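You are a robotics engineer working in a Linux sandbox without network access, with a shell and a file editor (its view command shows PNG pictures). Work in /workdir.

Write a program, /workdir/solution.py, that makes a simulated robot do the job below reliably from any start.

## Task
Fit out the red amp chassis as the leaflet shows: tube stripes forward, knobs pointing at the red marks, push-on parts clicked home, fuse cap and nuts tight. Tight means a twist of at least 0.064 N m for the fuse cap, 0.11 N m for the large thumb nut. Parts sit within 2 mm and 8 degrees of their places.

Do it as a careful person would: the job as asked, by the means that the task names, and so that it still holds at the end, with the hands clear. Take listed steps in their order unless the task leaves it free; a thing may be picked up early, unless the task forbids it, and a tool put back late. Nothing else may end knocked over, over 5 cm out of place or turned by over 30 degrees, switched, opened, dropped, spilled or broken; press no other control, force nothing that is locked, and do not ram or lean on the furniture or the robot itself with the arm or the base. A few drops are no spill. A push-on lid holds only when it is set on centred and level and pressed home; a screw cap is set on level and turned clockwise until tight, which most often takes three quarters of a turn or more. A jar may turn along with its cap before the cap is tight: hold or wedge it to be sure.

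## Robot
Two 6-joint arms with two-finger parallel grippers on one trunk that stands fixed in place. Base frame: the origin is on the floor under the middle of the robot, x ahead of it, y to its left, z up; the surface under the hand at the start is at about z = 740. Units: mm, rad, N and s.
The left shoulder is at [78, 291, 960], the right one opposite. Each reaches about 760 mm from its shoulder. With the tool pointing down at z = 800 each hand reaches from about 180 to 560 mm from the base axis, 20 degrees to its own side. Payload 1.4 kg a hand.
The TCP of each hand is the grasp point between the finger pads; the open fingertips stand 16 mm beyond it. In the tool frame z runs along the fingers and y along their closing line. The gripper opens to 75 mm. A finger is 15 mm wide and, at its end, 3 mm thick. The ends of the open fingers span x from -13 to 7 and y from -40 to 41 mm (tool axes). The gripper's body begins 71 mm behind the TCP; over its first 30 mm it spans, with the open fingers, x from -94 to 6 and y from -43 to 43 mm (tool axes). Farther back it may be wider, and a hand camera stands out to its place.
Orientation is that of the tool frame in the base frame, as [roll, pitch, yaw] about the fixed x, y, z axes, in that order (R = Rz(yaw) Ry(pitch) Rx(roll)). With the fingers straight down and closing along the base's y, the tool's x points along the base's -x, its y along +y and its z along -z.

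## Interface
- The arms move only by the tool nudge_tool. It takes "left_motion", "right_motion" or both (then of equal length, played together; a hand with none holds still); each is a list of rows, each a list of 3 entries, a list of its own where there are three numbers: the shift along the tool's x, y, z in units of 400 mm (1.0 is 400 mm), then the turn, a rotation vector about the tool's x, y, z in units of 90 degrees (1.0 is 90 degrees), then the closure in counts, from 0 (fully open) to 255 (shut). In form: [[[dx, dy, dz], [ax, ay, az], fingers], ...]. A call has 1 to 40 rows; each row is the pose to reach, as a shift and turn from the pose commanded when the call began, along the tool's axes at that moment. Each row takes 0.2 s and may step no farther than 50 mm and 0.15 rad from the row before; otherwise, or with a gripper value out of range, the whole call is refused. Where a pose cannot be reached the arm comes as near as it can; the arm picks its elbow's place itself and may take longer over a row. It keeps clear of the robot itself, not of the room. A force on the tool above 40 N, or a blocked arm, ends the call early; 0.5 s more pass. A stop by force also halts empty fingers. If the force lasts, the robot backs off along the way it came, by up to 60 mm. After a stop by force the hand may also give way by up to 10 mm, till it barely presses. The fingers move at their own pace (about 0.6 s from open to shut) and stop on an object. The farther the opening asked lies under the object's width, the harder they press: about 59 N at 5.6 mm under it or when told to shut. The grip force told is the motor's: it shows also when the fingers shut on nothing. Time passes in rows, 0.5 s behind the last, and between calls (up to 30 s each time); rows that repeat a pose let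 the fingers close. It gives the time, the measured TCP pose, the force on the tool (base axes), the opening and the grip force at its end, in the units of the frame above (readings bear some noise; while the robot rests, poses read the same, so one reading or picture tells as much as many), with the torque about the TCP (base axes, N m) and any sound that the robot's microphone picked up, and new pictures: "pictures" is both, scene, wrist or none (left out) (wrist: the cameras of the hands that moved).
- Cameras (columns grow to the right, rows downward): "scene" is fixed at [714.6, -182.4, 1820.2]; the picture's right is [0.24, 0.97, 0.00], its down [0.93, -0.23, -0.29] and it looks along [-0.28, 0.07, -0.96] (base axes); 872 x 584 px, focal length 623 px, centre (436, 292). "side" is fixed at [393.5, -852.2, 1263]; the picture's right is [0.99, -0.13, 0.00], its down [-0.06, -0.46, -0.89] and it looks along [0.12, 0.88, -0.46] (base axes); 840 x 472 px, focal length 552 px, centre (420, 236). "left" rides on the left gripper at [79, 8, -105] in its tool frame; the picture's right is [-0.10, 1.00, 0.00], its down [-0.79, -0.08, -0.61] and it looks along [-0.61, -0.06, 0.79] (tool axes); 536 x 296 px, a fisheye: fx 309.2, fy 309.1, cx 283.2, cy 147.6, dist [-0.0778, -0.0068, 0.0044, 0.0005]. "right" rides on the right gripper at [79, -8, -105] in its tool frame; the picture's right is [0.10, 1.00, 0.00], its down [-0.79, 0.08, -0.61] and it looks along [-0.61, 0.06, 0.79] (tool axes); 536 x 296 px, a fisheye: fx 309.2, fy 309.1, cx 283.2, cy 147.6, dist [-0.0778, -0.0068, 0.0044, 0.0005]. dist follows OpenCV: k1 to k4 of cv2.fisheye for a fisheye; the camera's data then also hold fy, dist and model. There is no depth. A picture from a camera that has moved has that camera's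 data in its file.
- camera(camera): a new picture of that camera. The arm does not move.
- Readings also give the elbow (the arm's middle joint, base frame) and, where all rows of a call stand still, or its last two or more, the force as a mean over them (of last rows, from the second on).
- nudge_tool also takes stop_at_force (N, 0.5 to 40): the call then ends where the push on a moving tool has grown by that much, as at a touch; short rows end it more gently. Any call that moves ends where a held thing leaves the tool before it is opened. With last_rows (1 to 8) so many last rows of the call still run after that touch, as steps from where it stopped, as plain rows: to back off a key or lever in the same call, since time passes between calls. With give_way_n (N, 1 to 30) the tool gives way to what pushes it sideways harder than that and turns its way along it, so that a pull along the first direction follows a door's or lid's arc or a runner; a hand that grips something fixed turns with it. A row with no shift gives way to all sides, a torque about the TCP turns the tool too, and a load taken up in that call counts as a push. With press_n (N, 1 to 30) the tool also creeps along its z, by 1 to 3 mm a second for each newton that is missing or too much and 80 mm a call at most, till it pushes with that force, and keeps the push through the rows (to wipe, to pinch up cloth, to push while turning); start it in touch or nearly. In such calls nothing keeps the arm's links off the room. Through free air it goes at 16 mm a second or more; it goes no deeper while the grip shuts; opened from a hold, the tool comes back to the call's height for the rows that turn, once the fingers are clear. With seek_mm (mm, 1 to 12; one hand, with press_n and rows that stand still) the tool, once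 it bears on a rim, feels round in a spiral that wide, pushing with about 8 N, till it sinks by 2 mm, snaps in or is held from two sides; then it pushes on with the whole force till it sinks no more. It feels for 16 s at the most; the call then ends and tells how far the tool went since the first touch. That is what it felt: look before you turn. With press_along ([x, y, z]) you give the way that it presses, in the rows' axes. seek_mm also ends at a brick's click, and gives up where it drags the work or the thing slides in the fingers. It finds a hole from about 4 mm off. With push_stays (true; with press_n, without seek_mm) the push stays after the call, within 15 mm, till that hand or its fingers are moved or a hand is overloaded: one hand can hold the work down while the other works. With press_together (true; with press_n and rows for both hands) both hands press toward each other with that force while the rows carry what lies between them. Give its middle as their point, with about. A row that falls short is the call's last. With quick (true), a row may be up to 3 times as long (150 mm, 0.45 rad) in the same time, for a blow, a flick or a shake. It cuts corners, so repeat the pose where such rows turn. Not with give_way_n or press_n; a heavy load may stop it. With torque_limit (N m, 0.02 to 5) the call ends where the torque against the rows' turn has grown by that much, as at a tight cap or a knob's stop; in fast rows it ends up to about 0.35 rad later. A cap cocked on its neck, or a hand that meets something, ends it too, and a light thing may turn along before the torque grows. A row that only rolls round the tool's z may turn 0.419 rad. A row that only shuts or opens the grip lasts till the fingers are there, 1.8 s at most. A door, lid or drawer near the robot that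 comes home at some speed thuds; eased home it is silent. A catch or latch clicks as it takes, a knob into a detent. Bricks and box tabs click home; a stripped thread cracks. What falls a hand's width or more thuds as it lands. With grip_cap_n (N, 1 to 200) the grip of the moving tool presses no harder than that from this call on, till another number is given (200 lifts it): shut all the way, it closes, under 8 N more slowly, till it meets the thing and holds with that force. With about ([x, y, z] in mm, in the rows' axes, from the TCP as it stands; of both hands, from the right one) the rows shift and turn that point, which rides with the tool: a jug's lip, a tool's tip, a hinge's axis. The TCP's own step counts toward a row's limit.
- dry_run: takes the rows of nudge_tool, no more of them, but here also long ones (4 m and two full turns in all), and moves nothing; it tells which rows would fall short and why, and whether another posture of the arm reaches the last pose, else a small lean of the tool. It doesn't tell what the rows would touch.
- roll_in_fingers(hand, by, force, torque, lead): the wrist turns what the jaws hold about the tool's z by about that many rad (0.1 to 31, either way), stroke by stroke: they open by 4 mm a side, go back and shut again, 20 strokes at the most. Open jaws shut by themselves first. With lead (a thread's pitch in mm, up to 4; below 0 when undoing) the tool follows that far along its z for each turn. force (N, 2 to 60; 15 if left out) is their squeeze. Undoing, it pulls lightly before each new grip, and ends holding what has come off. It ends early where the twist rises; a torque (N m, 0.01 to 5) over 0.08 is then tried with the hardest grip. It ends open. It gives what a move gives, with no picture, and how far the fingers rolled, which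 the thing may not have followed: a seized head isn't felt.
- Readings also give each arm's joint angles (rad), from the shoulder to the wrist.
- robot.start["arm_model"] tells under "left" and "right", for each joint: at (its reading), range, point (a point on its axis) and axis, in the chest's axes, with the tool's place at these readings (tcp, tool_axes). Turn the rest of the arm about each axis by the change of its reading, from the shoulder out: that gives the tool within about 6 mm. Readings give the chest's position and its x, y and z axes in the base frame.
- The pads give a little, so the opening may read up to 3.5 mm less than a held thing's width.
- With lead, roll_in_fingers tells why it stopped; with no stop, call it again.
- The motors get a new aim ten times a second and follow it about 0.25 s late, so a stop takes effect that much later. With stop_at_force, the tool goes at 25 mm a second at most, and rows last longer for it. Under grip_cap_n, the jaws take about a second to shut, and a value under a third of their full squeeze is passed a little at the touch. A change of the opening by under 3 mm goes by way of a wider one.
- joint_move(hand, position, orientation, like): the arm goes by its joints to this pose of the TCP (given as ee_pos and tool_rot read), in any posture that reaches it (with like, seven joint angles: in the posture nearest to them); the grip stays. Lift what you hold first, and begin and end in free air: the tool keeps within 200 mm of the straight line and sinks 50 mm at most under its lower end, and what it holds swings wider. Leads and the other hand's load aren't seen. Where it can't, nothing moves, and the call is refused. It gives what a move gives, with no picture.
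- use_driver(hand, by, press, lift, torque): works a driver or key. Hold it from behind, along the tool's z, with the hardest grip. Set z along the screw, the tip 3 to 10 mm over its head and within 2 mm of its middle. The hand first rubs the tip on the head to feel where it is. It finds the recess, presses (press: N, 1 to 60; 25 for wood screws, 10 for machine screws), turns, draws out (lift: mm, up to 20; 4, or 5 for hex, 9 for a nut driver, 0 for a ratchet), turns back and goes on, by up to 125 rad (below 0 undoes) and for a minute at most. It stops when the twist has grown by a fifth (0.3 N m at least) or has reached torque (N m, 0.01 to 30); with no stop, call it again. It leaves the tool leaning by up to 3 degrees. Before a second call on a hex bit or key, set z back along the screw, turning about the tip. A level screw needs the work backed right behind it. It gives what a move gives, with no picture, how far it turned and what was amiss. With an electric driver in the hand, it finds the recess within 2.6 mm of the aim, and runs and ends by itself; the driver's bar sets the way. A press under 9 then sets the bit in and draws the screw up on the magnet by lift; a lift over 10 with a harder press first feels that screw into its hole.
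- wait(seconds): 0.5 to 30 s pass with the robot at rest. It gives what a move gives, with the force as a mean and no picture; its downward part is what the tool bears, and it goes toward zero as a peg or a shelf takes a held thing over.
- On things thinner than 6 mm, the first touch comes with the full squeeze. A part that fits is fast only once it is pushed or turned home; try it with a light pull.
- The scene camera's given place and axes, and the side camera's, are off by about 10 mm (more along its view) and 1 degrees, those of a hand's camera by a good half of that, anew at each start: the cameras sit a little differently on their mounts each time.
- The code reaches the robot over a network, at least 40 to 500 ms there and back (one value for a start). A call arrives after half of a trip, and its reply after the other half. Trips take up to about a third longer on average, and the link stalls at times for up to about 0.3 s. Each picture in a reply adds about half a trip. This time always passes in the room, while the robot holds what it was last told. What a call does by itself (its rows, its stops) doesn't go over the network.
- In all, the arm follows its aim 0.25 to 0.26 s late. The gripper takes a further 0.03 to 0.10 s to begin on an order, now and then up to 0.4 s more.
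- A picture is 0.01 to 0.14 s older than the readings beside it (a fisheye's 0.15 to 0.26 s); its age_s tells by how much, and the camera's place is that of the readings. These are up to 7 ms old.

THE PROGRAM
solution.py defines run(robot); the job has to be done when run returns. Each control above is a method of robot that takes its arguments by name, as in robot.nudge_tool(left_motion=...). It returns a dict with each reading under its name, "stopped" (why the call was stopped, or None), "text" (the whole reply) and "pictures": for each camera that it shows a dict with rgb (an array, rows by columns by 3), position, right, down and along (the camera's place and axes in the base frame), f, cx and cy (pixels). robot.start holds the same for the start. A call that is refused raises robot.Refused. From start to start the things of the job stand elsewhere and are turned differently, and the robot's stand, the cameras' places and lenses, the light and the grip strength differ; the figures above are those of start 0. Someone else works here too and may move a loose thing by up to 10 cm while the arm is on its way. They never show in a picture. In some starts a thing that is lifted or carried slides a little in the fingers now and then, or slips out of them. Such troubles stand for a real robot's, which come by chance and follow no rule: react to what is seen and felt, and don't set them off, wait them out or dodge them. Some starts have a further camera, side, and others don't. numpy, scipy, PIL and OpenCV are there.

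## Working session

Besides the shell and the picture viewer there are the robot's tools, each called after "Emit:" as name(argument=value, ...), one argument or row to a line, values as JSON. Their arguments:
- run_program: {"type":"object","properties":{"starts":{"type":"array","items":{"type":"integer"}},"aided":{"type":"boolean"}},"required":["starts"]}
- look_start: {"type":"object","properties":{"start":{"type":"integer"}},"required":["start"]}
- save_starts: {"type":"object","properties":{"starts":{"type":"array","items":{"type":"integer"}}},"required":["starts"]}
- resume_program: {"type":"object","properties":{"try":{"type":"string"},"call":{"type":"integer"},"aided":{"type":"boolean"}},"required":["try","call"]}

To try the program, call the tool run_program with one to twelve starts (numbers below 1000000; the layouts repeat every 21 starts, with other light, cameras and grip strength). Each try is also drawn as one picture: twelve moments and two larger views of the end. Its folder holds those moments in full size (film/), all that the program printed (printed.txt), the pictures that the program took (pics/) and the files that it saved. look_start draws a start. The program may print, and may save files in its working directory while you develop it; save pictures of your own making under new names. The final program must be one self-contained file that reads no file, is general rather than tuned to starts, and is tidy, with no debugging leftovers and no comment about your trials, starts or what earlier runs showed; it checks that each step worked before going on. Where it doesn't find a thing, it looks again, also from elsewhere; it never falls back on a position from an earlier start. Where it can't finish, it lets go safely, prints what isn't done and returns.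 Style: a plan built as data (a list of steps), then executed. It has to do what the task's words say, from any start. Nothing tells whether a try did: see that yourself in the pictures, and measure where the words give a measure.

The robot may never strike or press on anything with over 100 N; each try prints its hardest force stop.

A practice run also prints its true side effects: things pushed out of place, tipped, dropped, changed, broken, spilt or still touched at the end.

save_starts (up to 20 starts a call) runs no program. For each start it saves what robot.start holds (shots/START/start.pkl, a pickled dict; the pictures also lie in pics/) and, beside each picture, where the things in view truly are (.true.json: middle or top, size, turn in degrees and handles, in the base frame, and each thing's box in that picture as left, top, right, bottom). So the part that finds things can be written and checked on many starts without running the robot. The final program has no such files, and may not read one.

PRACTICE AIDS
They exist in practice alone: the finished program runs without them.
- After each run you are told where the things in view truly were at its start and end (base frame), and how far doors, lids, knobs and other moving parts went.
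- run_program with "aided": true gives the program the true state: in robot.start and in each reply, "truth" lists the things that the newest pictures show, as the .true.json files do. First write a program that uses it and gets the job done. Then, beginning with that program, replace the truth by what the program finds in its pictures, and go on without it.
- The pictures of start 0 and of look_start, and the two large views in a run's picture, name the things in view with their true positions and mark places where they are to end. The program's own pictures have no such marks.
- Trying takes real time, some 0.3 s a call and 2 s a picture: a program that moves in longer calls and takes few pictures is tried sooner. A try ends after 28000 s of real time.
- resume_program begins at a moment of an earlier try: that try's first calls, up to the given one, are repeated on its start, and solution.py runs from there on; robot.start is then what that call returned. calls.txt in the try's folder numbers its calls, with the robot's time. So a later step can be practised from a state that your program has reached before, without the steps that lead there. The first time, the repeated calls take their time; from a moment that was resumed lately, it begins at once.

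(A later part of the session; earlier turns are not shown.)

```bash
cd /workdir && cat src/p6* src/p5*
```

```text
# ---------------------------------------------------------------- grasps, regrasps and paths

SPINS = np.arange(24) * 15 * DEG
ROLLED = (np.arange(24)[:, None] + np.arange(24)) % 24
NEVER = 1e3
REGRASP_COST, TOO_HARD = 6, 50
FINGER_ROOM, TIGHT_ROOM = 11, 6


def on_pad(points):
    """How far inside a finger's face points of the tool's frame lie."""
    return np.array([cv2.pointPolygonTest(PAD, (float(x), float(z)), True) for x, _, z in points])


def squared(kind, held):
    """How a part lies in the hand once the pads have turned its axis into their plane and pushed it to the middle."""
    axis = held[:3, Z]
    pivot = held[:3, 3] + axis * np.clip(((0, 0, 8) - held[:3, 3]) @ axis, 0, kind.height)
    if abs(axis[Y]) > .75:
        return shift(y=-carry(held, [kind.middle])[0, Y]) @ held
    swing = np.cross(axis, unit(axis * (1, 0, 1)))
    return shift(y=-pivot[Y]) @ about(shift(*pivot), twist(np.r_[unit(swing) * np.arcsin(length(swing)), 0, 0, 0])) @ held


class Grasps:
    """The ways to hold a kind of part: poses[spin, hold] is the tool in the part's frame."""

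    def __init__(self, kind):
        holds, costs, widths, pitches = [], [], [], []
        for grip in kind.grips:
            band, width, spins = grip.band, grip.width, grip.spins
            levels = np.arange(0, kind.height + .1, 1.)
            in_band = (levels >= band[0]) & (levels <= band[1])
            wider = (np.interp(levels, kind.levels, kind.radii) > width / 2 + .4) & ~in_band
            heights = {max(band[1] - 12, np.mean(band)), min(band[0] + 12, np.mean(band))}
            slants = [slant * DEG for slant in range(-180, 181, 10) if grip.slants[0] <= abs(slant) <= grip.slants[1]]
            for pitch, height, depth, aside in grid(slants, sorted(heights), kind.depths, kind.asides):
                corner = 4 * np.sin(2 * pitch) * (depth > 9 and kind.height < 22)
                hold = pointing((aside, 0, height), 0, pitch) @ shift(1.5 + max(8 - depth, 0) / 4 - corner, 0, -depth)
                axis = carry(inverse(hold), np.outer(levels, (0, 0, 1)) + (aside, 0, 0))
                inside = on_pad(axis)
                touch = (inside[in_band] > 1.5).sum()
                wanted = min(band[1] - band[0], 22)
                if touch < min(6, wanted) or (inside[wider] > -2.5).any() or axis[:, Z].min() < kind.radius - 64:
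                    continue
                cost = 2 * max(1 - touch / wanted, 0) + (max(depth - 4, 0) / 8) ** 2 + abs(aside) / 50
                holds.append(hold), widths.append(width), pitches.append(pitch)
                costs.append([cost if spins is None or round(spin / DEG) in spins else NEVER for spin in SPINS])
        self.poses = turn(Z, SPINS)[:, None] @ np.array(holds)
        self.cost, self.widths, self.pitches = np.transpose(costs), np.array(widths), np.array(pitches)


@dataclass(eq=False)
class Goal:
    """Where a part is to go, from how high it must be lowered, and whether it is to be screwed on there."""
    pose: np.ndarray
    lift: float = 25
    screwed: bool = False

    def rate(self, costs, poses):
        """From the costs of the hand's poses at each spin, those of arriving with them."""
        pitch = np.arccos(np.clip(-poses[..., Z, Z], -1, 1)) / DEG
        strokes = np.cumprod([np.roll(costs, k, 0) < costs.min(0) + 2.5 for k in range(1, 13)], 0).sum(0)
        turning = np.where(strokes > 2, 30 / np.maximum(strokes, 1), NEVER) * self.screwed
        return costs + turning + 1.5 * (pitch / 45) ** 2 + (np.maximum(pitch - 42, 0) / 6) ** 2 + NEVER * (pitch > 57)


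@dataclass(eq=False)
class Move:
    """A grasp and where it takes the part: to its goal, or to a rest at which to take a new grip."""
    cost: float
    arm: Arm
    grasp: np.ndarray
    width: float
    target: np.ndarray
    final: bool
    room: float = FINGER_ROOM


class Planner:
    def __init__(self, world, arms):
        self.world, self.arms = world, arms
        self.grasps, self.rings, self.rng = {}, list(BIG_RINGS), np.random.default_rng(0)

    def grasps_of(self, kind):
        if kind not in self.grasps:
            self.grasps[kind] = Grasps(kind)
        return self.grasps[kind]

    def pose_costs(self, arm, poses, width, part, lift=25, room=FINGER_ROOM):
        """How awkward each tool pose is, for the joints and for the room round the hand. Lying parts may be nudged."""
        world, balls = self.world, hand_balls(width, width + room)
        slack = np.minimum(arm.leeway(arm.solve(poses)), arm.leeway(arm.solve(shift(z=lift) @ poses)))
        costs = np.where((slack > .015) & (poses[:, Z, Z] < -.25), 3 * np.maximum(1 - slack / .2, 0) ** 2 + 6 * np.maximum(1 - slack / .08, 0), NEVER)
        lying = [other for other in world.parts if other is not part and not upright(other.pose)]
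        firm, upper = world.solids([world.floor, part, *lying]), balls[:, Z] < -30
        checks = [(Solids([world.floor]), balls, 2.5, 12), (firm, balls[upper], 10, 12), (firm, balls[~upper], 7, 12)]
        for solids, balls, wanted, hardness in checks + [(Solids([other]), balls, 4, 1.5) for other in lying]:
            left = np.flatnonzero(costs < NEVER)
            gap = solids.clearance(poses[left], balls, wanted)
            costs[left] += np.where(gap > -7, 5 * (1 - np.maximum(gap, 0) / wanted) ** 2 - hardness * np.minimum(gap, 0), NEVER)
        return costs

    def rest_costs(self, arm, part, rest, lift=25, spins=slice(None)):
        """The cost of every grasp of a part at a pose."""
        grasps = self.grasps_of(part.shape)
        costs = np.full(grasps.cost.shape, NEVER)
        for width in set(grasps.widths):
            chosen = np.zeros(costs.shape, bool)
            chosen[spins] = grasps.widths == width
            costs[chosen] = self.pose_costs(arm, rest @ grasps.poses[chosen], width, part, lift)
        return costs

    def free_spot(self, arms, part):
        """An open, level place within easy reach of these arms."""
        if part.shape is GUARD:
            return put_down(GUARD, shift(*GUARD.holders[0][0]))
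        places = grid(np.arange(-190, 120, 15), np.arange(-465, 466, 15), [BOARD + 6])
        edge = np.abs((np.abs(places[:, :2] - (-50, 0)) - (160, 360)).max(1))
        solids = self.world.solids([self.world.floor, part])
        room = np.minimum(solids.distance(places), solids.distance(places + (0, 0, 60)))
        strain = np.max([np.abs(length(places[:, :2] - arm.root()[:2, 3]) - 350) for arm in arms], 0)
        need = part.shape.height / 2 + 20
        merit = np.minimum(room, 90) - strain / 5 - 3 * np.maximum(need - edge, 0) - (NEVER if part.shape is FUSE else 25) * ~on_board(places)
        place = places[merit.argmax()]
        return shift(*place[:2], floor_under(place))

    def stand(self, arms, part):
        """Where to stand a part upright; a big tube, which easily falls, in a free ring."""
        if part.shape in (POWER, RECTIFIER) and all(arm.side < 0 for arm in arms):
            solids = self.world.solids([self.world.floor, self.world.board, part])
            rooms = [solids.distance([(*ring, BOARD + up) for up in (10, 60)]).min() for ring in self.rings]
            if max(rooms, default=0) > 28:
                return shift(*self.rings[np.argmax(np.minimum(rooms, 60) - np.array(self.rings)[:, X] / 5)], BOARD)
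        return self.free_spot(arms, part)

    def rests(self, arms, part):
        """The poses in which a part may be put down, each with its extra cost."""
        kind, spots = part.shape, (self.stand(arms, part), self.free_spot(arms, part))
        tilts = kind.tilts if 180 in kind.tilts else kind.tilts[:2]
        return [(put_down(kind, spots[tilt > 0] @ turn(Z, angle) @ turn(Y, tilt * DEG) @ shift(*-kind.middle)), min(tilt, 2))
                for tilt in tilts for angle in (SPINS[::2] if tilt % 180 else [0])]

    def choices(self, arms, part, goal, regrasps):
        """Where the part may be taken next: the poses, what the rest of the way costs, and per arm the cost of each grasp there."""
        grasps, turns = self.grasps_of(part.shape), ROLLED[:1] if part.shape.keyed else ROLLED
        tables = np.array([goal.rate(self.rest_costs(arm, part, goal.pose, goal.lift), grasps.poses)[turns] for arm in arms])
        targets, onward = goal.pose @ turn(Z, SPINS[:len(turns)]), np.zeros(len(turns))
        if regrasps:
            rests = self.rests(arms, part)
            targets = np.concatenate([targets] + [put_down(part.shape, rest @ turn(Z, SPINS)) for rest, _ in rests])
            tables = np.concatenate([tables] + [[self.rest_costs(arm, part, rest, spins=slice(None, None, 1 if abs(rest[Z, Z]) > .99 else 12))[ROLLED]
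                                                 for arm in arms] for rest, _ in rests], 1)
            extras = np.repeat([REGRASP_COST + extra for _, extra in rests], len(SPINS))
            onward = np.r_[onward, np.full(len(extras), NEVER)]
            for _ in range(regrasps):
                holding = (tables + onward[:, None, None]).min(1, keepdims=True) + grasps.cost
                onward[len(turns):] = extras + (tables[:, len(turns):] + holding).min((0, 2, 3))
        return targets, onward, tables, len(turns)

    def effort(self, part):
        """How hard it is to take a part and to stand it up."""
        costs = min((self.rest_costs(arm, part, part.pose) + self.grasps_of(part.shape).cost).min() for arm in self.arms)
        return min(costs, 20) + 3 * (not upright(part.pose)) + 10 * part.shape.least / part.score

    def plan_pick(self, part, goal):
        """The grasp that begins the cheapest way to the goal."""
        grasps, moves = self.grasps_of(part.shape), []
        here = {arm: self.rest_costs(arm, part, part.pose) + grasps.cost + part.shunned(grasps.poses) for arm in self.arms}
        able = [arm for arm in self.arms if here[arm].min() < TOO_HARD]
        for arms, regrasps in [([arm], regrasps) for regrasps in (0, 3) for arm in able] + [(self.arms, 3)] * bool(able):
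            if regrasps and min(move.cost for move in moves) < min(here[arm].min() for arm in arms) + REGRASP_COST * len(arms) ** 2 + 4:
                continue
            targets, onward, tables, finals = self.choices(arms, part, goal, regrasps)
            costs = tables + onward[:, None, None] + np.array([here[arm] for arm in arms])[:, None]
            arm, way, spin, hold = np.unravel_index(costs.argmin(), costs.shape)
            moves.append(Move(costs.min(), arms[arm], grasps.poses[spin, hold], grasps.widths[hold], targets[way], way < finals))
        best = min(moves, key=lambda move: move.cost, default=None)
        easiest = min(costs.min() for costs in here.values())
        if easiest > REGRASP_COST and part.shape is not GUARD:
            fetch = self.plan_fetch(min(self.arms, key=lambda arm: length(arm.root()[:3, 3] - part.middle)), part)
            fetch.cost += REGRASP_COST
            best = fetch if fetch.cost < min(easiest, TOO_HARD) else best
        if not best or best.cost >= NEVER:
            raise Blocked(f"no way to take the {part.shape.name}")
        return best

    def rough_grasps(self, arm, part, settings):
        """The grasps, widths and costs for rows of yaw, pitch, roll (in degrees), height on the part and depth."""
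        kind, (yaw, pitch, roll, height, depth) = part.shape, settings.T
        axes = inverse(part.pose) @ pointing(part.pose[:3, 3], yaw * DEG, pitch * DEG) @ turn(X, roll * DEG)
        grasps, skew = shift(z=height) @ axes @ shift(z=-depth), np.abs(np.arcsin(np.clip(axes[:, Z, Y], -1, 1)))
        costs, widths = np.full(len(grasps), NEVER), np.zeros(len(grasps))
        usable = ((skew < 32 * DEG) | (kind.height < 30)) & (arm.leeway(arm.solve(part.pose @ grasps)) > .015)
        x, y, z = np.moveaxis(np.float32(carry(inverse(grasps[usable]), kind.hull)), -1, 0)
        between = np.abs(y) * ((x < 7) & (z < 17) & (x > -8 + .7 * (z - 16)))
        widths[usable] = 2 * np.ceil(between.max(1))
        bulge = widths[usable] - 2 * (between * ((np.abs(x + 1) < 8) & (np.abs(z - depth[usable, None]) < 8))).max(1)
        costs[usable] = np.minimum(bulge, 8) + NEVER * (z.min(1) < -60)
        costs += 6 * np.sin(2 * skew) ** 2 + ((depth - 5) / 3.5) ** 2 + np.abs(height - kind.height / 2) / 15 + part.shunned(grasps)
        for width in set(widths[costs < NEVER]):
            chosen = (widths == width) & (costs < NEVER)
            costs[chosen] += self.pose_costs(arm, part.pose @ grasps[chosen], width, part, 15, TIGHT_ROOM)
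        return grasps, widths, costs

    def plan_fetch(self, arm, part):
        """A rough grasp, perhaps askew and with little room, to get a part out of a corner."""
        kind, rng = part.shape, np.random.default_rng(0)
        bands = np.array([grip.band for grip in kind.grips])
        low, high = (19, kind.height - 12) if kind.height > 50 else (bands.min() + 2, bands.max() - 2)
        limits = np.array([(-360, -55, -60, low, 5), (360, 60, 60, high, 13)])
        settings = rng.uniform(*limits, (12000, 5))
        for scatter in (1, .7, .4, 0):
            grasps, widths, costs = self.rough_grasps(arm, part, settings)
            order = np.argsort(costs)[:25]
            nearby = settings[order] + scatter * rng.normal(size=(40, 25, 5)) * (9, 5, 5, kind.height / 15, 1.5)
            settings = np.vstack([settings[order], np.clip(nearby.reshape(-1, 5), *limits)])
        return Move(costs.min(), arm, grasps[order[0]], widths[order[0]], None, False, TIGHT_ROOM)

    def plan_carry(self, arm, goal, straight=True):
        """Where best to take the held part; unless straight, not yet to its goal."""
        part, grasp, rng = arm.part, inverse(arm.held), np.random.default_rng(0)
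        swings = turn(Z, rng.uniform(-np.pi, np.pi, 900) * (part.shape is not GUARD))
        if part.shape.extent < 35:
            swings = swings @ twist(rng.normal(size=(900, 6)) * (.6, .6, 0, 0, 0, 0))
        attitude = framed(arm.taken[:3, :3], (0, 0, 0)) @ shift(*-part.shape.middle)
        targets = put_down(part.shape, self.free_spot([arm], part) @ swings @ attitude)
        costs = self.pose_costs(arm, targets @ grasp, arm.width, part, room=TIGHT_ROOM) + TOO_HARD - 15 * targets[:, Z, Z]
        best = Move(costs.min(), arm, grasp, arm.width, targets[costs.argmin()], False)
        for arms, regrasps in ([arm], 0), ([arm], 3), (self.arms, 3):
            if best.cost > REGRASP_COST * len(arms) ** 2 + 3:
                targets, onward, _, finals = self.choices(arms, part, goal, regrasps)
                poses = targets @ grasp
                costs = goal.rate(self.pose_costs(arm, poses[:finals], arm.width, part, goal.lift), poses[:finals]) + NEVER * (not straight)
                costs = np.r_[costs, self.pose_costs(arm, poses[finals:], arm.width, part, room=TIGHT_ROOM) + onward[finals:]]
                if costs.min() < best.cost:
                    best = Move(costs.min(), arm, grasp, arm.width, targets[costs.argmin()], costs.argmin() < finals)
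        if best.cost >= NEVER:
< truncated lines 239-280 >
... < 0:
                best = max(best, rated(corners), key=lambda entry: entry[0])
        for bend in self.rng.normal(size=(150, 6)) * (.06, .08, .1, .12, .12, .12):
            margin, worst, path = best
            if margin > -.15:
                break
            bent = path + np.outer(np.interp(range(len(path)), (0, worst, len(path) - 1), (0, 1, 0)), bend)
            if (arm.leeway(bent) >= np.minimum(arm.leeway(path), .03)).all():
                best = max(best, rated(bent), key=lambda entry: entry[0])
        if best[0] < -.6:
            raise Blocked("no clear way for the arm")
        return best[2]

    def standoff(self, arm, pose, opening):
        """The best pose from which to come to a grasp in a straight line, or to which to leave it."""
        ways = unit(np.array([(0, 0, up) - (1 - up) * pose[:3, Z] for up in (.5, 1, 0)] + [-pose[:3, Z] * (1, 1, .3)]))
        distances = np.arange(10, 101, 10)
        poses = shift(*(ways[:, None] * distances[:, None]).reshape(-1, 3).T) @ pose
        gaps = self.world.solids().clearance(poses, hand_balls(opening, opening), 16).reshape(len(ways), -1)
        strain = 100 * np.maximum(.03 - arm.leeway(arm.solve(poses)), 0).reshape(gaps.shape)
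        merit = np.minimum.accumulate(np.minimum(gaps, 6) - strain, 1) + gaps / 2 - distances / 40 - NEVER * (distances < 40)
        return poses[merit.argmax()]

    def widest(self, arm, part, width):
        """How far the fingers may open to let go of a part."""
        openings = np.minimum(width + np.array([7, 9, 11, 13, 16, 19, 22]), OPEN)
        poses = shift(z=np.array([0, 10, 20])) @ arm.pose()
        gaps = [self.world.solids([part, self.world.floor]).clearance(poses, hand_balls(opening, opening), 12).min() for opening in openings]
        return openings[np.minimum((openings - width) / 2 - 1.5, np.array(gaps) + max(3 - gaps[0], 0)).argmax()]
# ---------------------------------------------------------------- the arms

SHAKE = np.array([1, 1, -1.3, 1.5, 2, 3]) * DEG
SHAKE_DECAY = np.array([.6, -.5, .4, -.3, .23, -.16, .1, -.06, 0])
FRICTION = np.array([.18, .33, .24, .2, .2, .2]) * DEG
JOINT_PLAY = np.array([.15, .06, .08, .15, .2, .3]) * DEG
ARM_ERRORS = np.r_[np.array([1.5, .8, .8, 2.5, 2.5, 3]) * DEG, 30, 30, 2.5]
STAND_LEAN = turn(Y, -.84 * DEG)
OPEN = 75


def finger_edges(opening):
    samples = []
    for side in (1, -1):
        corners = np.array([(6, 23.2, -49.4), (6, 7.3, -11), (6, 2.55, 16), (6, 0, 16), (-6.9, 0, 16), (-38, 0, -28)])
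        corners = (corners + (0, opening / 2 + .33, 0)) * (1, side, 1)
        for first, inward, step in ((0, (0, -side, 0), 4), (1, (0, -side, 0), 3.4), (2, (0, 0, -1), .9),
                                    (3, (0, side, 0), 4), (4, (1, 0, 0), 4)):
            samples.append(straight(corners[first], corners[first + 1], inward, "finger", "behind", step))
    return np.vstack(samples)


class Arm:
    """One arm. Its joint angles are the true ones: the readings plus offsets that the pictures show."""

    def __init__(self, robot, hand, world):
        self.robot, self.hand, self.world, self.side = robot, hand, world, SIDE[hand]
        self.reading = robot.start
        self.command = self.read_pose()
        self.closure = round(255 * (1 - min(self.opening, OPEN) / OPEN))
        self.errors, self.errors_cov = np.zeros(15), np.diag(np.r_[ARM_ERRORS, np.zeros(6)] ** 2)
        self.finger_mount, self.mount_cov, self.mount_found = CAMERA[hand], spread(.4, 5), False
        self.sightings, self.awkward = [], []
        self.local = np.eye(4)
        self.bias, self.drag = np.zeros((2, 6))
        self.aim = self.joints()
        self.part = self.held = self.width = self.taken = None
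        self.clicked = False

    # -- where it is

    def read_pose(self):
        axes = Rotation.from_euler("xyz", self.reading[self.hand + "_tool_rot"]).as_matrix()
        return framed(axes, self.reading[self.hand + "_ee_pos"] - SHOULDER[self.hand])

    @property
    def opening(self):
        return self.reading[self.hand + "_opening"]

    @property
    def mount(self):
        return self.finger_mount @ twist(self.errors[9:])

    def root(self, errors=None):
        return self.world.base @ shift(*SHOULDER[self.hand] + (self.errors if errors is None else errors)[6:9]) @ STAND_LEAN

    def offsets(self, q):
        return self.errors[:6] + sag(q)

    def joints(self, read_pose=None):
        read = backward(self.read_pose() if read_pose is None else read_pose)
        return read + self.offsets(read)

    def pose_at(self, q):
        return self.local @ self.root() @ forward(q)

    def pose(self):
        return self.pose_at(self.joints())

    def solve(self, poses):
        return backward(inverse(self.local @ self.root()) @ poses)

    def leeway(self, q):
        """Like that of any arm, but less near postures that this one failed to reach."""
        return np.min([leeway(q), leeway(q - self.errors[:6]), *(length(q - other) / 3 for other in self.awkward)], 0)

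    # -- its camera

    def picture(self):
        """A new picture, with the camera where the joints put it and the fingers masked."""
        now = self.read_pose()
        for _ in range(3):
            picture = Picture(self.robot.camera(camera=self.hand)["pictures"][self.hand])
            before, now = now, shift(*-SHOULDER[self.hand]) @ picture.told @ inverse(CAMERA[self.hand])
            if length((now - before)[:3, 3]) < 1.2:
                break
        picture.joints = backward(now) + sag(backward(now))
        pose = self.camera_at(picture.joints, self.errors)
        slopes = np.transpose([untwist(inverse(pose) @ self.camera_at(picture.joints, self.errors + step))
                               for step in np.eye(15) * 1e-5]) * 1e5
        picture.play = slopes[:, :6] * JOINT_PLAY ** 2 @ slopes[:, :6].T + spread(.06, .4)
        picture.assume(pose, picture.play + 2 * slopes @ self.errors_cov @ slopes.T)
        self.cover_fingers(picture)
        return picture

    def camera_at(self, q, errors):
        return self.root(errors) @ forward(q + errors[:6]) @ self.finger_mount @ twist(errors[9:])

    def cover_fingers(self, picture):
        half = self.opening / 2
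        pieces = [[(x, y, -71) for x in (-94, 8) for y in np.linspace(-45, 45, 7)] + [(8, y, -101) for y in (-45, 0, 45)]]
        for side in (1, -1):
            for corners in (PAD[[0, 1, 2, 6]], PAD[2:]):
                rim = np.linspace(corners, np.roll(corners, -1, 0), 6).reshape(-1, 2)
                pieces.append([(x, side * (half + y), z) for x, z in rim for y in (0, finger_thickness(z))])
        for piece in pieces:
            pixels = picture.project(carry(inverse(self.mount), piece))
            cv2.fillConvexPoly(picture.covered, cv2.convexHull(np.round(pixels).astype(np.int32)), 1)
        picture.covered = cv2.dilate(picture.covered, np.ones((7, 7), np.uint8))

    def find_mount(self):
        """Find how the camera sits on the hand from the outline of the open fingers."""
        picture = Picture(self.robot.camera(camera=self.hand)["pictures"][self.hand])
        fingers = Body(Fixture(finger_edges(self.opening), []), np.eye(4), spread(1e-3, 1e-2))
        picture.assume(CAMERA[self.hand], spread(.4, 6))
        steps = np.arange(-15, 15.1, 1.5)
        mounts = CAMERA[self.hand] @ shift(*grid(steps, steps, np.arange(-21, 22, 3)).T)
        picture.pose = mounts[picture.agreement(fingers.shape.samples, inverse(mounts)).argmax()]
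        [(count, good)] = adjust(picture, [fingers])
        self.mount_found = good > .3 * count
        if self.mount_found:
            self.finger_mount, self.mount_cov = picture.pose, picture.cov + spread(.05, .3)
        return self.mount_found

    def learn(self, picture):
        """Refit the arm's errors with one more picture whose camera pose has been measured."""
        pose, information = picture.evidence()
        weight = np.linalg.inv(np.linalg.cholesky(np.linalg.inv(information) + picture.play))
        self.sightings.append((picture.joints, pose, weight))
        joints, poses, weights = (np.array(column) for column in zip(*self.sightings))
        mount_weight = np.linalg.inv(np.linalg.cholesky(self.mount_cov))

        def misses(errors):
            seen = weights @ untwist(inverse(self.camera_at(joints, errors)) @ poses)[..., None]
            return np.r_[seen.ravel(), errors[:9] / ARM_ERRORS, mount_weight @ errors[9:]]

        fit = least_squares(misses, self.errors, loss="soft_l1", f_scale=2, x_scale="jac")
        self.aim = self.aim + (fit.x - self.errors)[:6]
        self.errors, self.errors_cov = fit.x, np.linalg.inv(fit.jac.T @ fit.jac)

    def anchor(self, picture):
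        """Until the next long move, take the hand to be where this picture shows it."""
        self.local = picture.pose @ inverse(self.camera_at(picture.joints, self.errors))

    # -- moving it

    def balls(self):
        balls = hand_balls(self.opening, self.opening)
        return np.vstack([balls, part_balls(self.part.shape, self.held)]) if self.part else balls

    def take(self, reply):
        before, self.reading = self.pose(), reply
        for sound in re.findall("snap|click|pop", "".join(re.findall("heard:.*", reply["text"]))):
            self.clicked = sound != "pop"
            if self.part and (self.clicked or self.part.latched):
                self.part.latched = self.clicked
            elif not self.clicked:
                self.world.loosen(np.vstack(carry(np.array([before, self.pose()]), self.balls()[:, :3])))
        if reply["stopped"]:
            self.command, self.aim = self.read_pose(), self.joints()
            self.bias, self.drag = np.zeros((2, 6))
            raise (Tight if "torque" in reply["stopped"] else Trouble)(reply["stopped"])

    def send(self, rows, push=0, lead=True, **options):
        """Go through rows of joint angles, 0.2 s each, leading them by the joints' friction; push is added to press with."""
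        rows, drags, poses = np.reshape(rows, (-1, 6)), [], [self.command]
        for step in np.diff([self.aim, *rows], axis=0):
            self.drag = np.clip(self.drag + step / (.06 * DEG), -1, 1) * lead
            drags.append(self.drag * FRICTION)
        for pose in forward(np.clip(rows + drags + push + self.bias - self.offsets(rows), LOWEST + .003, HIGHEST - .003)):
            step = untwist(inverse(poses[-1]) @ pose)
            count = int(max(length(step[:3]) / .145, length(step[3:]) / 48)) + 1
            poses += list(poses[-1] @ twist(np.linspace(0, step, count + 1)[1:-1])) + [pose]
        for first in range(1, len(poses), 40):
            batch = np.array(poses[first:first + 40])
            motion = [[(step[3:] / 400).tolist(), (step[:3] / (90 * DEG)).tolist(), self.closure]
                      for step in untwist(inverse(self.command) @ batch)]
            self.command, self.aim = batch[-1], rows[-1]
            self.take(self.robot.nudge_tool(**{self.hand + "_motion": motion}, pictures="none", **options))
            if "out of reach" in self.reading["text"]:
                self.synchronise()
                if first + 40 < len(poses) or length((self.pose() - self.pose_at(rows[-1]))[:3, 3]) > 8:
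                    self.awkward.append(rows[-1])
                    raise Blocked("the arm falls short")
                self.aim = rows[-1]

    def shake(self, q):
        """Go to joint angles by ever smaller swings, which leave the joints in the middle of their friction and play."""
        self.send(q + SHAKE_DECAY[:, None] * SHAKE, lead=False)

    def synchronise(self):
        """Make the commanded pose a known one."""
        position, angles = self.reading[self.hand + "_ee_pos"], self.reading[self.hand + "_tool_rot"]
        self.command = self.read_pose()
        try:
            self.take(self.robot.joint_move(hand=self.hand, position=list(position), orientation=list(angles),
                                            like=list(self.reading[self.hand + "_joint angles"])))
        except self.robot.Refused:
            self.command = self.read_pose()
        self.aim = self.joints(self.command)
        self.bias, self.drag = np.zeros((2, 6))

    def follow(self, path, speed=40):
        """Go along a dense path of joint angles, at up to speed mm a row; what is gripped but not carried is let go."""
        if self.closure == 255 and self.opening > 2 and not self.part:
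            self.open_to(self.opening + 9)
        poses = forward(path)
        steps = untwist(inverse(poses[:-1]) @ poses[1:])
        way = np.r_[0, np.cumsum(np.maximum(length(steps[:, 3:]), 330 * length(steps[:, :3])) + 1e-6)]
        marks = np.linspace(0, way[-1], 200)
        pace = np.minimum(speed, 3 + np.sqrt(14 * np.minimum(marks, way[-1] - marks)))
        clock = np.r_[0, np.cumsum(np.diff(marks) / pace[1:])]
        stops = np.interp(np.linspace(0, clock[-1], int(clock[-1]) + 2)[1:], clock, marks)
        self.send(resampled(path, way, stops))
        if np.abs(self.aim - self.joints()).max() > 12 * DEG:
            self.synchronise()
            raise Trouble("the arm is not where it was sent")

    def line(self, start, end):
        """The joint angles along a straight line of the tool."""
        step = untwist(inverse(start) @ end)
        count = int(max(length(step[3:]) / 5, length(step[:3]) / .03)) + 2
        return self.solve(start @ twist(np.linspace(0, step, count)))

    def slide(self, *poses, speed=12):
        """Move the tool in straight lines through poses."""
        poses = [self.pose_at(self.aim), *poses]
        self.follow(np.vstack([self.line(*pair) for pair in zip(poses, poses[1:])]), speed)

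    def settle(self, pose=None, tolerance=.8):
        """Come to rest on a pose, or on the one last aimed at."""
        q = self.aim if pose is None else self.solve(pose)
        for gain in (.9, .6, .6):
            self.shake(q)
            miss = untwist(inverse(self.pose()) @ self.pose_at(q))
            if length(miss[3:]) < tolerance and length(miss[:3]) < .6 * DEG:
                return
            self.bias = self.bias + gain * np.clip(q - self.joints(), -1.5 * DEG, 1.5 * DEG)
        if length(miss[3:]) > 5:
            self.awkward.append(q)
            self.synchronise()
            raise Trouble("the hand is held off its place")

    def press(self, rows, point, force):
        """Go through rows of joint angles while pressing down at a point."""
        root, rows = inverse(self.local @ self.root()), np.array(rows)
        self.send(rows, joint_torques(rows, carry(root, [point])[0], root[:3, :3] @ (0, 0, -force)) / STIFFNESS)

    def relax(self):
        """Stop pushing on whatever the hand touches."""
        self.send(self.joints(), lead=False)

    def open_to(self, opening):
        self.closure = int(np.clip(255 * (1 - opening / OPEN), 0, 255))
        self.send(self.aim, grip_cap_n=200)

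    def shut(self, squeeze):
        self.closure = 255
        self.send([self.aim] * 3, grip_cap_n=squeeze)
```

```bash
cd /workdir && cat src/p4*
```

```text
# ---------------------------------------------------------------- the world and its free room

PAD = np.array([(6, 16), (-7, 16), (-38, -28), (-75, -47), (-94, -53), (-94, -71), (6, -71)], np.float32)
CAMERA = {hand: framed([[-.0975 * side, -.787, -.6092], [.9952, -.0771 * side, -.0597 * side], [0, -.6121, .7908]],
                       (79.2, 7.74 * side, -105.2)) for hand, side in SIDE.items()}


def finger_thickness(z):
    return np.interp(z, (-49.4, -11, 16), (23.5, 7.7, 2.9))


def hand_balls(inner, outer):
    """Balls (x, y, z, radius) round a hand whose fingers move between two openings; the radii hold a margin."""
    rim = []
    for start, end in zip(PAD, np.roll(PAD, -1, 0)):
        step = 6 if min(start[1], end[1]) > -30 else 13
        rim += list(np.linspace(start, end, int(length(end - start) / step) + 1, endpoint=False))
    rim += [(6, 10), (6, 4), (6, -8), (-5, 0), (-15, -15), (-10, -32), (-25, -45), (-50, -55)]
    balls = [(x, side * y, z, .6 + (16 - z) / 30) for x, z in rim for side in (1, -1)
             for y in (inner / 2, outer / 2 + finger_thickness(z))]
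    balls += [(x, y, -86, 20) for x in np.linspace(-80, -8, 4) for y in np.linspace(-30, 30, 3)]
    balls += [(x, 0, -114, 12) for x in (10, 30, 50)]
    return np.array(balls + [(83, 0, -108, 25), (-44, 0, -120, 36), (-44, 0, -175, 60)])


def part_balls(kind, held):
    """Balls that fill a part held at a pose in the tool's frame."""
    balls = []
    for x, y, z, half_x, half_y, radius, half_z in kind.solids:
        size = min(half_x + radius, half_y + radius, max(half_z, 4))
        spans = [max(half - size, 0) for half in (half_x + radius, half_y + radius, half_z)]
        steps = [np.linspace(-span, span, int(np.ceil(span / max(size, 6))) + 1) for span in spans]
        balls += [(*centre, size) for centre in carry(held, grid(*steps) + (x, y, z))]
    return np.array(balls)


class Solids:
    """The solids of some bodies, to measure distances to."""

    def __init__(self, bodies):
        tables = [np.reshape(body.shape.solids, (-1, 7)) for body in bodies]
        self.frames = np.concatenate([shift(*-table[:, :3].T) @ inverse(body.pose)
                                      for body, table in zip(bodies, tables)]).astype(np.float32)
        self.sizes = np.concatenate(tables)[:, 3:].astype(np.float32)

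    def gaps(self, points, which):
        """The distances of points (n x 3, or such a set for each) from some of the solids."""
        frames, (half_x, half_y, radius, half_z) = self.frames[which], self.sizes[which].T[..., None]
        x, y, z = np.moveaxis(np.abs(frames[:, :3, :3] @ np.swapaxes(np.float32(points), -1, -2) + frames[:, :3, 3:]), 1, 0)
        x, y, z = x - half_x, y - half_y, z - half_z
        flat = np.sqrt(np.maximum(x, 0) ** 2 + np.maximum(y, 0) ** 2) + np.minimum(np.maximum(x, y), 0) - radius
        return np.sqrt(np.maximum(flat, 0) ** 2 + np.maximum(z, 0) ** 2) + np.minimum(np.maximum(flat, z), 0)

    def distance(self, points):
        return self.gaps(points, slice(None)).min(0)

    def block(self, points, eye):
        """Which points have a solid between them and the eye."""
        starts = carry(self.frames, points + 3 * unit(eye - points))
        ways = carry(self.frames, [eye]) - starts + 1e-6
        halves = np.c_[self.sizes[:, :2] + self.sizes[:, 2:3], self.sizes[:, 3]][:, None] - .7
        enter = np.maximum(((-starts - np.sign(ways) * halves) / ways).max(-1), 0)
        leave = np.minimum(((-starts + np.sign(ways) * halves) / ways).min(-1), 1)
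        solid, point = np.nonzero(enter < leave)
        start, way = starts[solid, point, :2], ways[solid, point, :2]
        nearest = np.clip(-(start * way).sum(-1) / (way * way).sum(-1), enter[solid, point], leave[solid, point])
        radius = self.sizes[solid, 2]
        blocked = np.zeros(len(points), bool)
        blocked[point[(radius == 0) | (length(start + nearest[:, None] * way) < radius - .7)]] = True
        return blocked

    def clearance(self, poses, balls, enough=25):
        """For each pose, the least gap between the balls and the solids, up to enough."""
        least = np.full(len(poses), enough, np.float32)
        cells = np.unique(np.floor(balls[:, :3] / 45), axis=0, return_inverse=True)[1].ravel()
        groups = sorted((np.float32(balls[cells == cell]) for cell in range(cells.max() + 1)), key=len)
        for batch in np.array_split(np.arange(len(poses)), len(poses) // 600 + 1):
            for group in groups:
                batch = batch[least[batch] > -10]
                if not len(batch):
                    break
                middle, frames = group[:, :3].mean(0), np.float32(poses[batch])
                extent = (length(group[:, :3] - middle) + group[:, 3]).max()
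                centres = carry(frames, [middle])[:, 0]
                hub = centres.mean(0)
                about_here = np.flatnonzero(self.gaps([hub], slice(None))[:, 0] < length(centres - hub).max() + extent + enough)
                solid, pose = np.nonzero(self.gaps(centres, about_here) < extent + least[batch])
                gaps = self.gaps(np.float32(carry(frames, group[:, :3]))[pose], about_here[solid]) - group[:, 3]
                np.minimum.at(least, batch[pose], gaps.min(1))
        return least


@dataclass(eq=False)
class Part(Body):
    score: float = 0
    fitted: object = None                           # the step of the plan that it fulfils
    latched: bool = False
    missed: list = field(default_factory=list)      # the poses of the tool at which a grasp failed
    odds: np.ndarray = None                         # for each variant of its pose, as logarithms; the first is the best

    def __post_init__(self):
        self.odds = np.zeros(len(self.shape.variants))
        self.odds[0] = 3 * (self.shape.hole and self.pose[Z, Z] > .99)

    @property
    def chances(self):
        chances = np.exp(self.odds - self.odds.max())
        return chances / chances.sum()

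    def within(self, degrees):
        """The chance that its stripe or its closed end is this near to where it is thought to be."""
        return self.chances[self.shape.variants[:, X, X] > np.cos(degrees * DEG)].sum()

    @property
    def known(self):
        return self.within(22) > .85

    def weigh(self, evidence):
        """Add to the odds and take on the best variant."""
        self.odds = self.odds + evidence
        best = sum(gaussian_filter(self.chances, width, mode="wrap") for width in (.8, 12)).argmax()
        self.pose, self.odds = self.pose @ self.shape.variants[best], np.roll(self.odds, -best)

    def doubt(self, degrees):
        """Allow for its having rolled a little."""
        chances = gaussian_filter(self.chances, degrees / 3, mode="wrap") if self.shape.stripe else self.chances
        self.odds = np.log(chances + .01 / len(chances))

    def succeed(self, former):
        """Take over what was known of the same part, unless it has moved."""
        poses = self.pose @ self.shape.variants
        nearest = poses[(poses[:, :3, :3] * former.pose[:3, :3]).sum((1, 2)).argmax()]
        if length(self.middle - former.middle) < 12 and nearest[:3, Z] @ former.pose[:3, Z] > .9:
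            self.pose, self.odds, self.missed = nearest, former.odds, former.missed

    @property
    def middle(self):
        return carry(self.pose, [self.shape.middle])[0]

    def shunned(self, grasps):
        """An extra cost for grasps like those that failed."""
        poses = self.pose @ grasps
        return sum(8 * np.exp(-length((poses - pose)[..., :3, :] @ (30, 30, 30, 1)) / 15) for pose in self.missed)


class World:
    """What is known of the bench."""

    def __init__(self):
        self.base = np.eye(4)
        self.board = Body(board_shape(), np.eye(4), spread(1e-3, 1e-2))
        self.chassis = Body(chassis_shape(), np.eye(4), spread((1e-3, 1e-3, 5), (30, 30, 1e-2)))
        trunk = [box(-80, 166, -432, 432, 800, 863)] + [post(*place[:2], 62, 860, 1200) for place in SHOULDER.values()]
        self.trunk = Body(Fixture(np.zeros((0, 13)), trunk), np.eye(4), np.eye(6))
        floor = [box(-210, 110, -360, 360, TABLE - 20, BOARD), box(TABLE_EDGE, 500, -800, 800, TABLE - 40, TABLE)]
        self.floor = Body(Fixture(np.zeros((0, 13)), floor), np.eye(4), np.eye(6))
        self.easel = Body(easel_shape(), shift(150), spread((1e-3, 1e-3, 2), (8, 8, 1e-2)))
        self.others = [Body(self.easel.shape, shift(150, y), None) for y in (-130, 130)]
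        self.parts = []

    def solids(self, but=()):
        bodies = [self.floor, self.board, self.chassis, self.trunk, *self.others, *self.parts]
        return Solids([body for body in bodies if body not in but])

    def loosen(self, points):
        """Take the clicked-in part that is nearest to some points to have come loose."""
        latched = [part for part in self.parts if part.latched]
        if latched:
            part = min(latched, key=lambda part: Solids([part]).distance(points).min())
            part.latched, part.fitted = False, None

    def hidden(self, points, eye, body):
        """Which points of a body have something else between them and the eye."""
        unseen = [self.trunk, *self.others] + [body] * isinstance(body, Part)
        return self.solids(but=unseen).block(points, eye)


def on_board(points, margin=0):
    return (np.abs(points[..., X] + 50) < 160 - margin) & (np.abs(points[..., Y]) < 360 - margin)


def floor_under(points):
    """The height of the board or, beside it and on its very edge, of the table."""
    return np.where(on_board(points, 3), BOARD, TABLE)


def upright(pose):
    return pose[..., Z, Z] > np.cos(4 * DEG)


def in_holder(kind, poses):
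    places, reach, _ = kind.holders
    return upright(poses) & (length(poses[..., None, :2, 3] - places).min(-1) < reach)


def put_down(kind, poses):
    """The poses, raised or lowered till the part touches the board, the table or its holder."""
    hull = carry(poses, kind.hull)
    return shift(z=(floor_under(hull) - hull[..., Z]).max(-1) + kind.holders[2] * in_holder(kind, poses)) @ poses


def tilt_of(pose):
    return np.arccos(np.clip(pose[..., Z, Z], -1, 1))


def levelled(kind, pose):
    """A round part that lies nearly as it would on a flat floor, and has one under it, is taken to lie just so."""
    off = kind.tilts[:2][-1] * DEG - tilt_of(pose)
    if kind.block or abs(off) > 7 * DEG:
        return pose
    swing = twist(np.r_[off * unit(np.cross((0, 0, 1), pose[:3, Z])), 0, 0, 0])
    flat = put_down(kind, about(shift(*carry(pose, [kind.middle])[0]), swing) @ pose)
    belly = carry(flat, kind.hull[length(kind.hull[:, :2]) > .8 * kind.radius])
    return flat if np.ptp(floor_under(belly)) == 0 else pose
```

```bash
cd /workdir && sed -n 236,284p src/p6*; grep -n "def joint_frames" -A70 src/p1*
```

```text
                if costs.min() < best.cost:
                    best = Move(costs.min(), arm, grasp, arm.width, targets[costs.argmin()], costs.argmin() < finals)
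        if best.cost >= NEVER:
            raise Blocked(f"nowhere to put the {part.shape.name}")
        return best

    def stroke(self, arm, target):
        """Between which angles the held part can be turned at its target."""
        angles = np.arange(-40, 41) * 5 * DEG
        costs = self.pose_costs(arm, target @ turn(Z, angles) @ inverse(arm.held), arm.width, arm.part, 8)
        free = costs < costs[37:41].min() + 2.5
        first, last = angles[40 + np.cumprod(free[41:]).sum()], angles[40 - max(np.cumprod(free[39::-1]).sum(), 4)]
        first = min(first, max(last + 170 * DEG, 0))
        return first, max(last, first - 170 * DEG)

    def margins(self, arm, path, wanted=20):
        """The share of the wanted clearance that each point of a path has to spare; near its ends less is wanted."""
        poses = arm.pose_at(path)
        gaps = self.world.solids([arm.part]).clearance(poses, arm.balls(), wanted + 1)
        way = np.r_[0, np.cumsum(length(np.diff(poses[:, :3, 3], axis=0)))]
        needed = np.minimum(wanted, np.minimum(gaps[0] + way / 8, gaps[-1] + (way[-1] - way) / 8) - 1)
        return (gaps - needed) / np.maximum(needed, 5)

    def route(self, arm, goal):
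        """A clear path of joint angles from where the arm is."""
        def raised(q, height):
            pose = arm.pose_at(q)
            lifts = shift(z=np.linspace(0, max(height - pose[Z, 3], 0), 4)[1:])
            lowest = np.minimum(np.maximum(LOWEST + .08, [-9, -9, STRAIGHT_ELBOW + .3, -9, -9, -9]), q)
            return list(np.clip(arm.solve(lifts @ pose), lowest, np.maximum(HIGHEST - .08, q)))

        def rated(corners):
            way = np.r_[0, np.cumsum(np.abs(np.diff(corners, axis=0)) @ (45, 45, 35, 25, 20, 12) + 1e-6)]
            path = resampled(corners, way, np.linspace(0, way[-1], int(way[-1]) + 3))
            margins = self.margins(arm, path)
            return margins.min(), margins.argmin(), path

        options = [[arm.aim, goal]]
        options += [[arm.aim, *raised(arm.aim, height), *raised(goal, height)[::-1], goal]
                    for height in (830, 880, 930, 980, 1030, 1080)]
        options += [[arm.aim, *raised(arm.aim, height), np.array([arm.aim[0], .1, 1.5, 1.2, 0, arm.aim[5]]),
                     np.array([goal[0], .1, 1.5, 1.2, 0, goal[5]]), *raised(goal, height)[::-1], goal] for height in (0, 900, 1000)]
        best = -np.inf, 0, None
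        for corners in options:
            if best[0] < 0:
                best = max(best, rated(corners), key=lambda entry: entry[0])
        for bend in self.rng.normal(size=(150, 6)) * (.06, .08, .1, .12, .12, .12):
            margin, worst, path = best
            if margin > -.15:
146:def joint_frames(q):
147-    frames, pose = [], np.eye(4)
148-    for k, (axis, place) in enumerate(LINKS):
149-        pose = pose @ shift(*place) @ turn(axis, q[..., k])
150-        frames.append(pose)
151-    return frames
152-
153-
154-def forward(q):
155-    """The tool's pose(s) from the shoulder."""
156-    return joint_frames(np.asarray(q, float))[-1] @ shift(*FLANGE)
157-
158-
159-def backward(pose):
160-    """The joint angles for tool pose(s) from the shoulder; out of reach, the elbow is straight."""
161-    wrist = pose[..., :3, 3] - pose[..., :3, :3] @ FLANGE
162-    swing = np.arctan2(wrist[..., 1], wrist[..., 0])
163-    axes = turn(Z, -swing) @ pose
164-    pitch = np.arctan2(axes[..., 0, 2], axes[..., 2, 2]) % (2 * np.pi)
165-    out = np.hypot(wrist[..., 0], wrist[..., 1]) - 20 - 73.8 * np.sin(pitch)
166-    up = wrist[..., 2] - 73.8 * np.cos(pitch)
167-    forearm = np.hypot(245, 60)
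168-    bend = np.arccos(np.clip((out ** 2 + up ** 2 - 264 ** 2 - forearm ** 2) / (2 * 264 * forearm), -1, 1))
169-    lean = np.arctan2(out, up) - np.arctan2(forearm * np.sin(bend), 264 + forearm * np.cos(bend))
170-    elbow = bend + STRAIGHT_ELBOW
171-    return np.stack([swing, lean, elbow, pitch - lean - elbow, np.arcsin(np.clip(-axes[..., 1, 2], -1, 1)),
172-                     np.arctan2(axes[..., 1, 0], axes[..., 1, 1])], -1)
173-
174-
175-def leeway(q):
176-    """How far the joints are from their limits, the elbow from being straight and the wrist from the robot's beam."""
177-    upper, fore = q[..., 1], q[..., 1] + q[..., 2]
178-    ahead = (20 + 264 * np.sin(upper) + 245 * np.sin(fore) - 60 * np.cos(fore)) * np.cos(q[..., 0])
179-    up = 264 * np.cos(upper) + 245 * np.cos(fore) + 60 * np.sin(fore)
180-    beam = np.hypot(np.maximum(ahead - 105, 0), np.maximum(up + 98, 0)) - 50
181-    limits = np.minimum(q - LOWEST, HIGHEST_AT_EASE - q).min(-1)
182-    return np.min([limits, (q[..., 2] - STRAIGHT_ELBOW - .2) / 3, beam / 300], 0)
183-
184-
185-def joint_torques(q, point, force):
186-    """The joint torques that press with a force at a point, both from the shoulder."""
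187-    return np.stack([(np.cross(point - frame[..., :3, 3], force) * frame[..., :3, axis]).sum(-1)
188-                     for frame, (axis, _) in zip(joint_frames(q), LINKS)], -1)
189-
190-
191-def sag(q):
192-    """How far the hand's weight bends each joint beyond its reading."""
193-    return GIVE * joint_torques(q, carry(joint_frames(q)[-1], [(0, 0, 70)])[..., 0, :], (0, 0, -1))
194-
195-
196-def pointing(place, yaw, pitch):
197-    """The tool pose(s) at a place, with the fingers swung forward from straight down."""
198-    return shift(*place) @ turn(Z, yaw) @ turn(Y, -np.asarray(pitch)) @ DOWN
```

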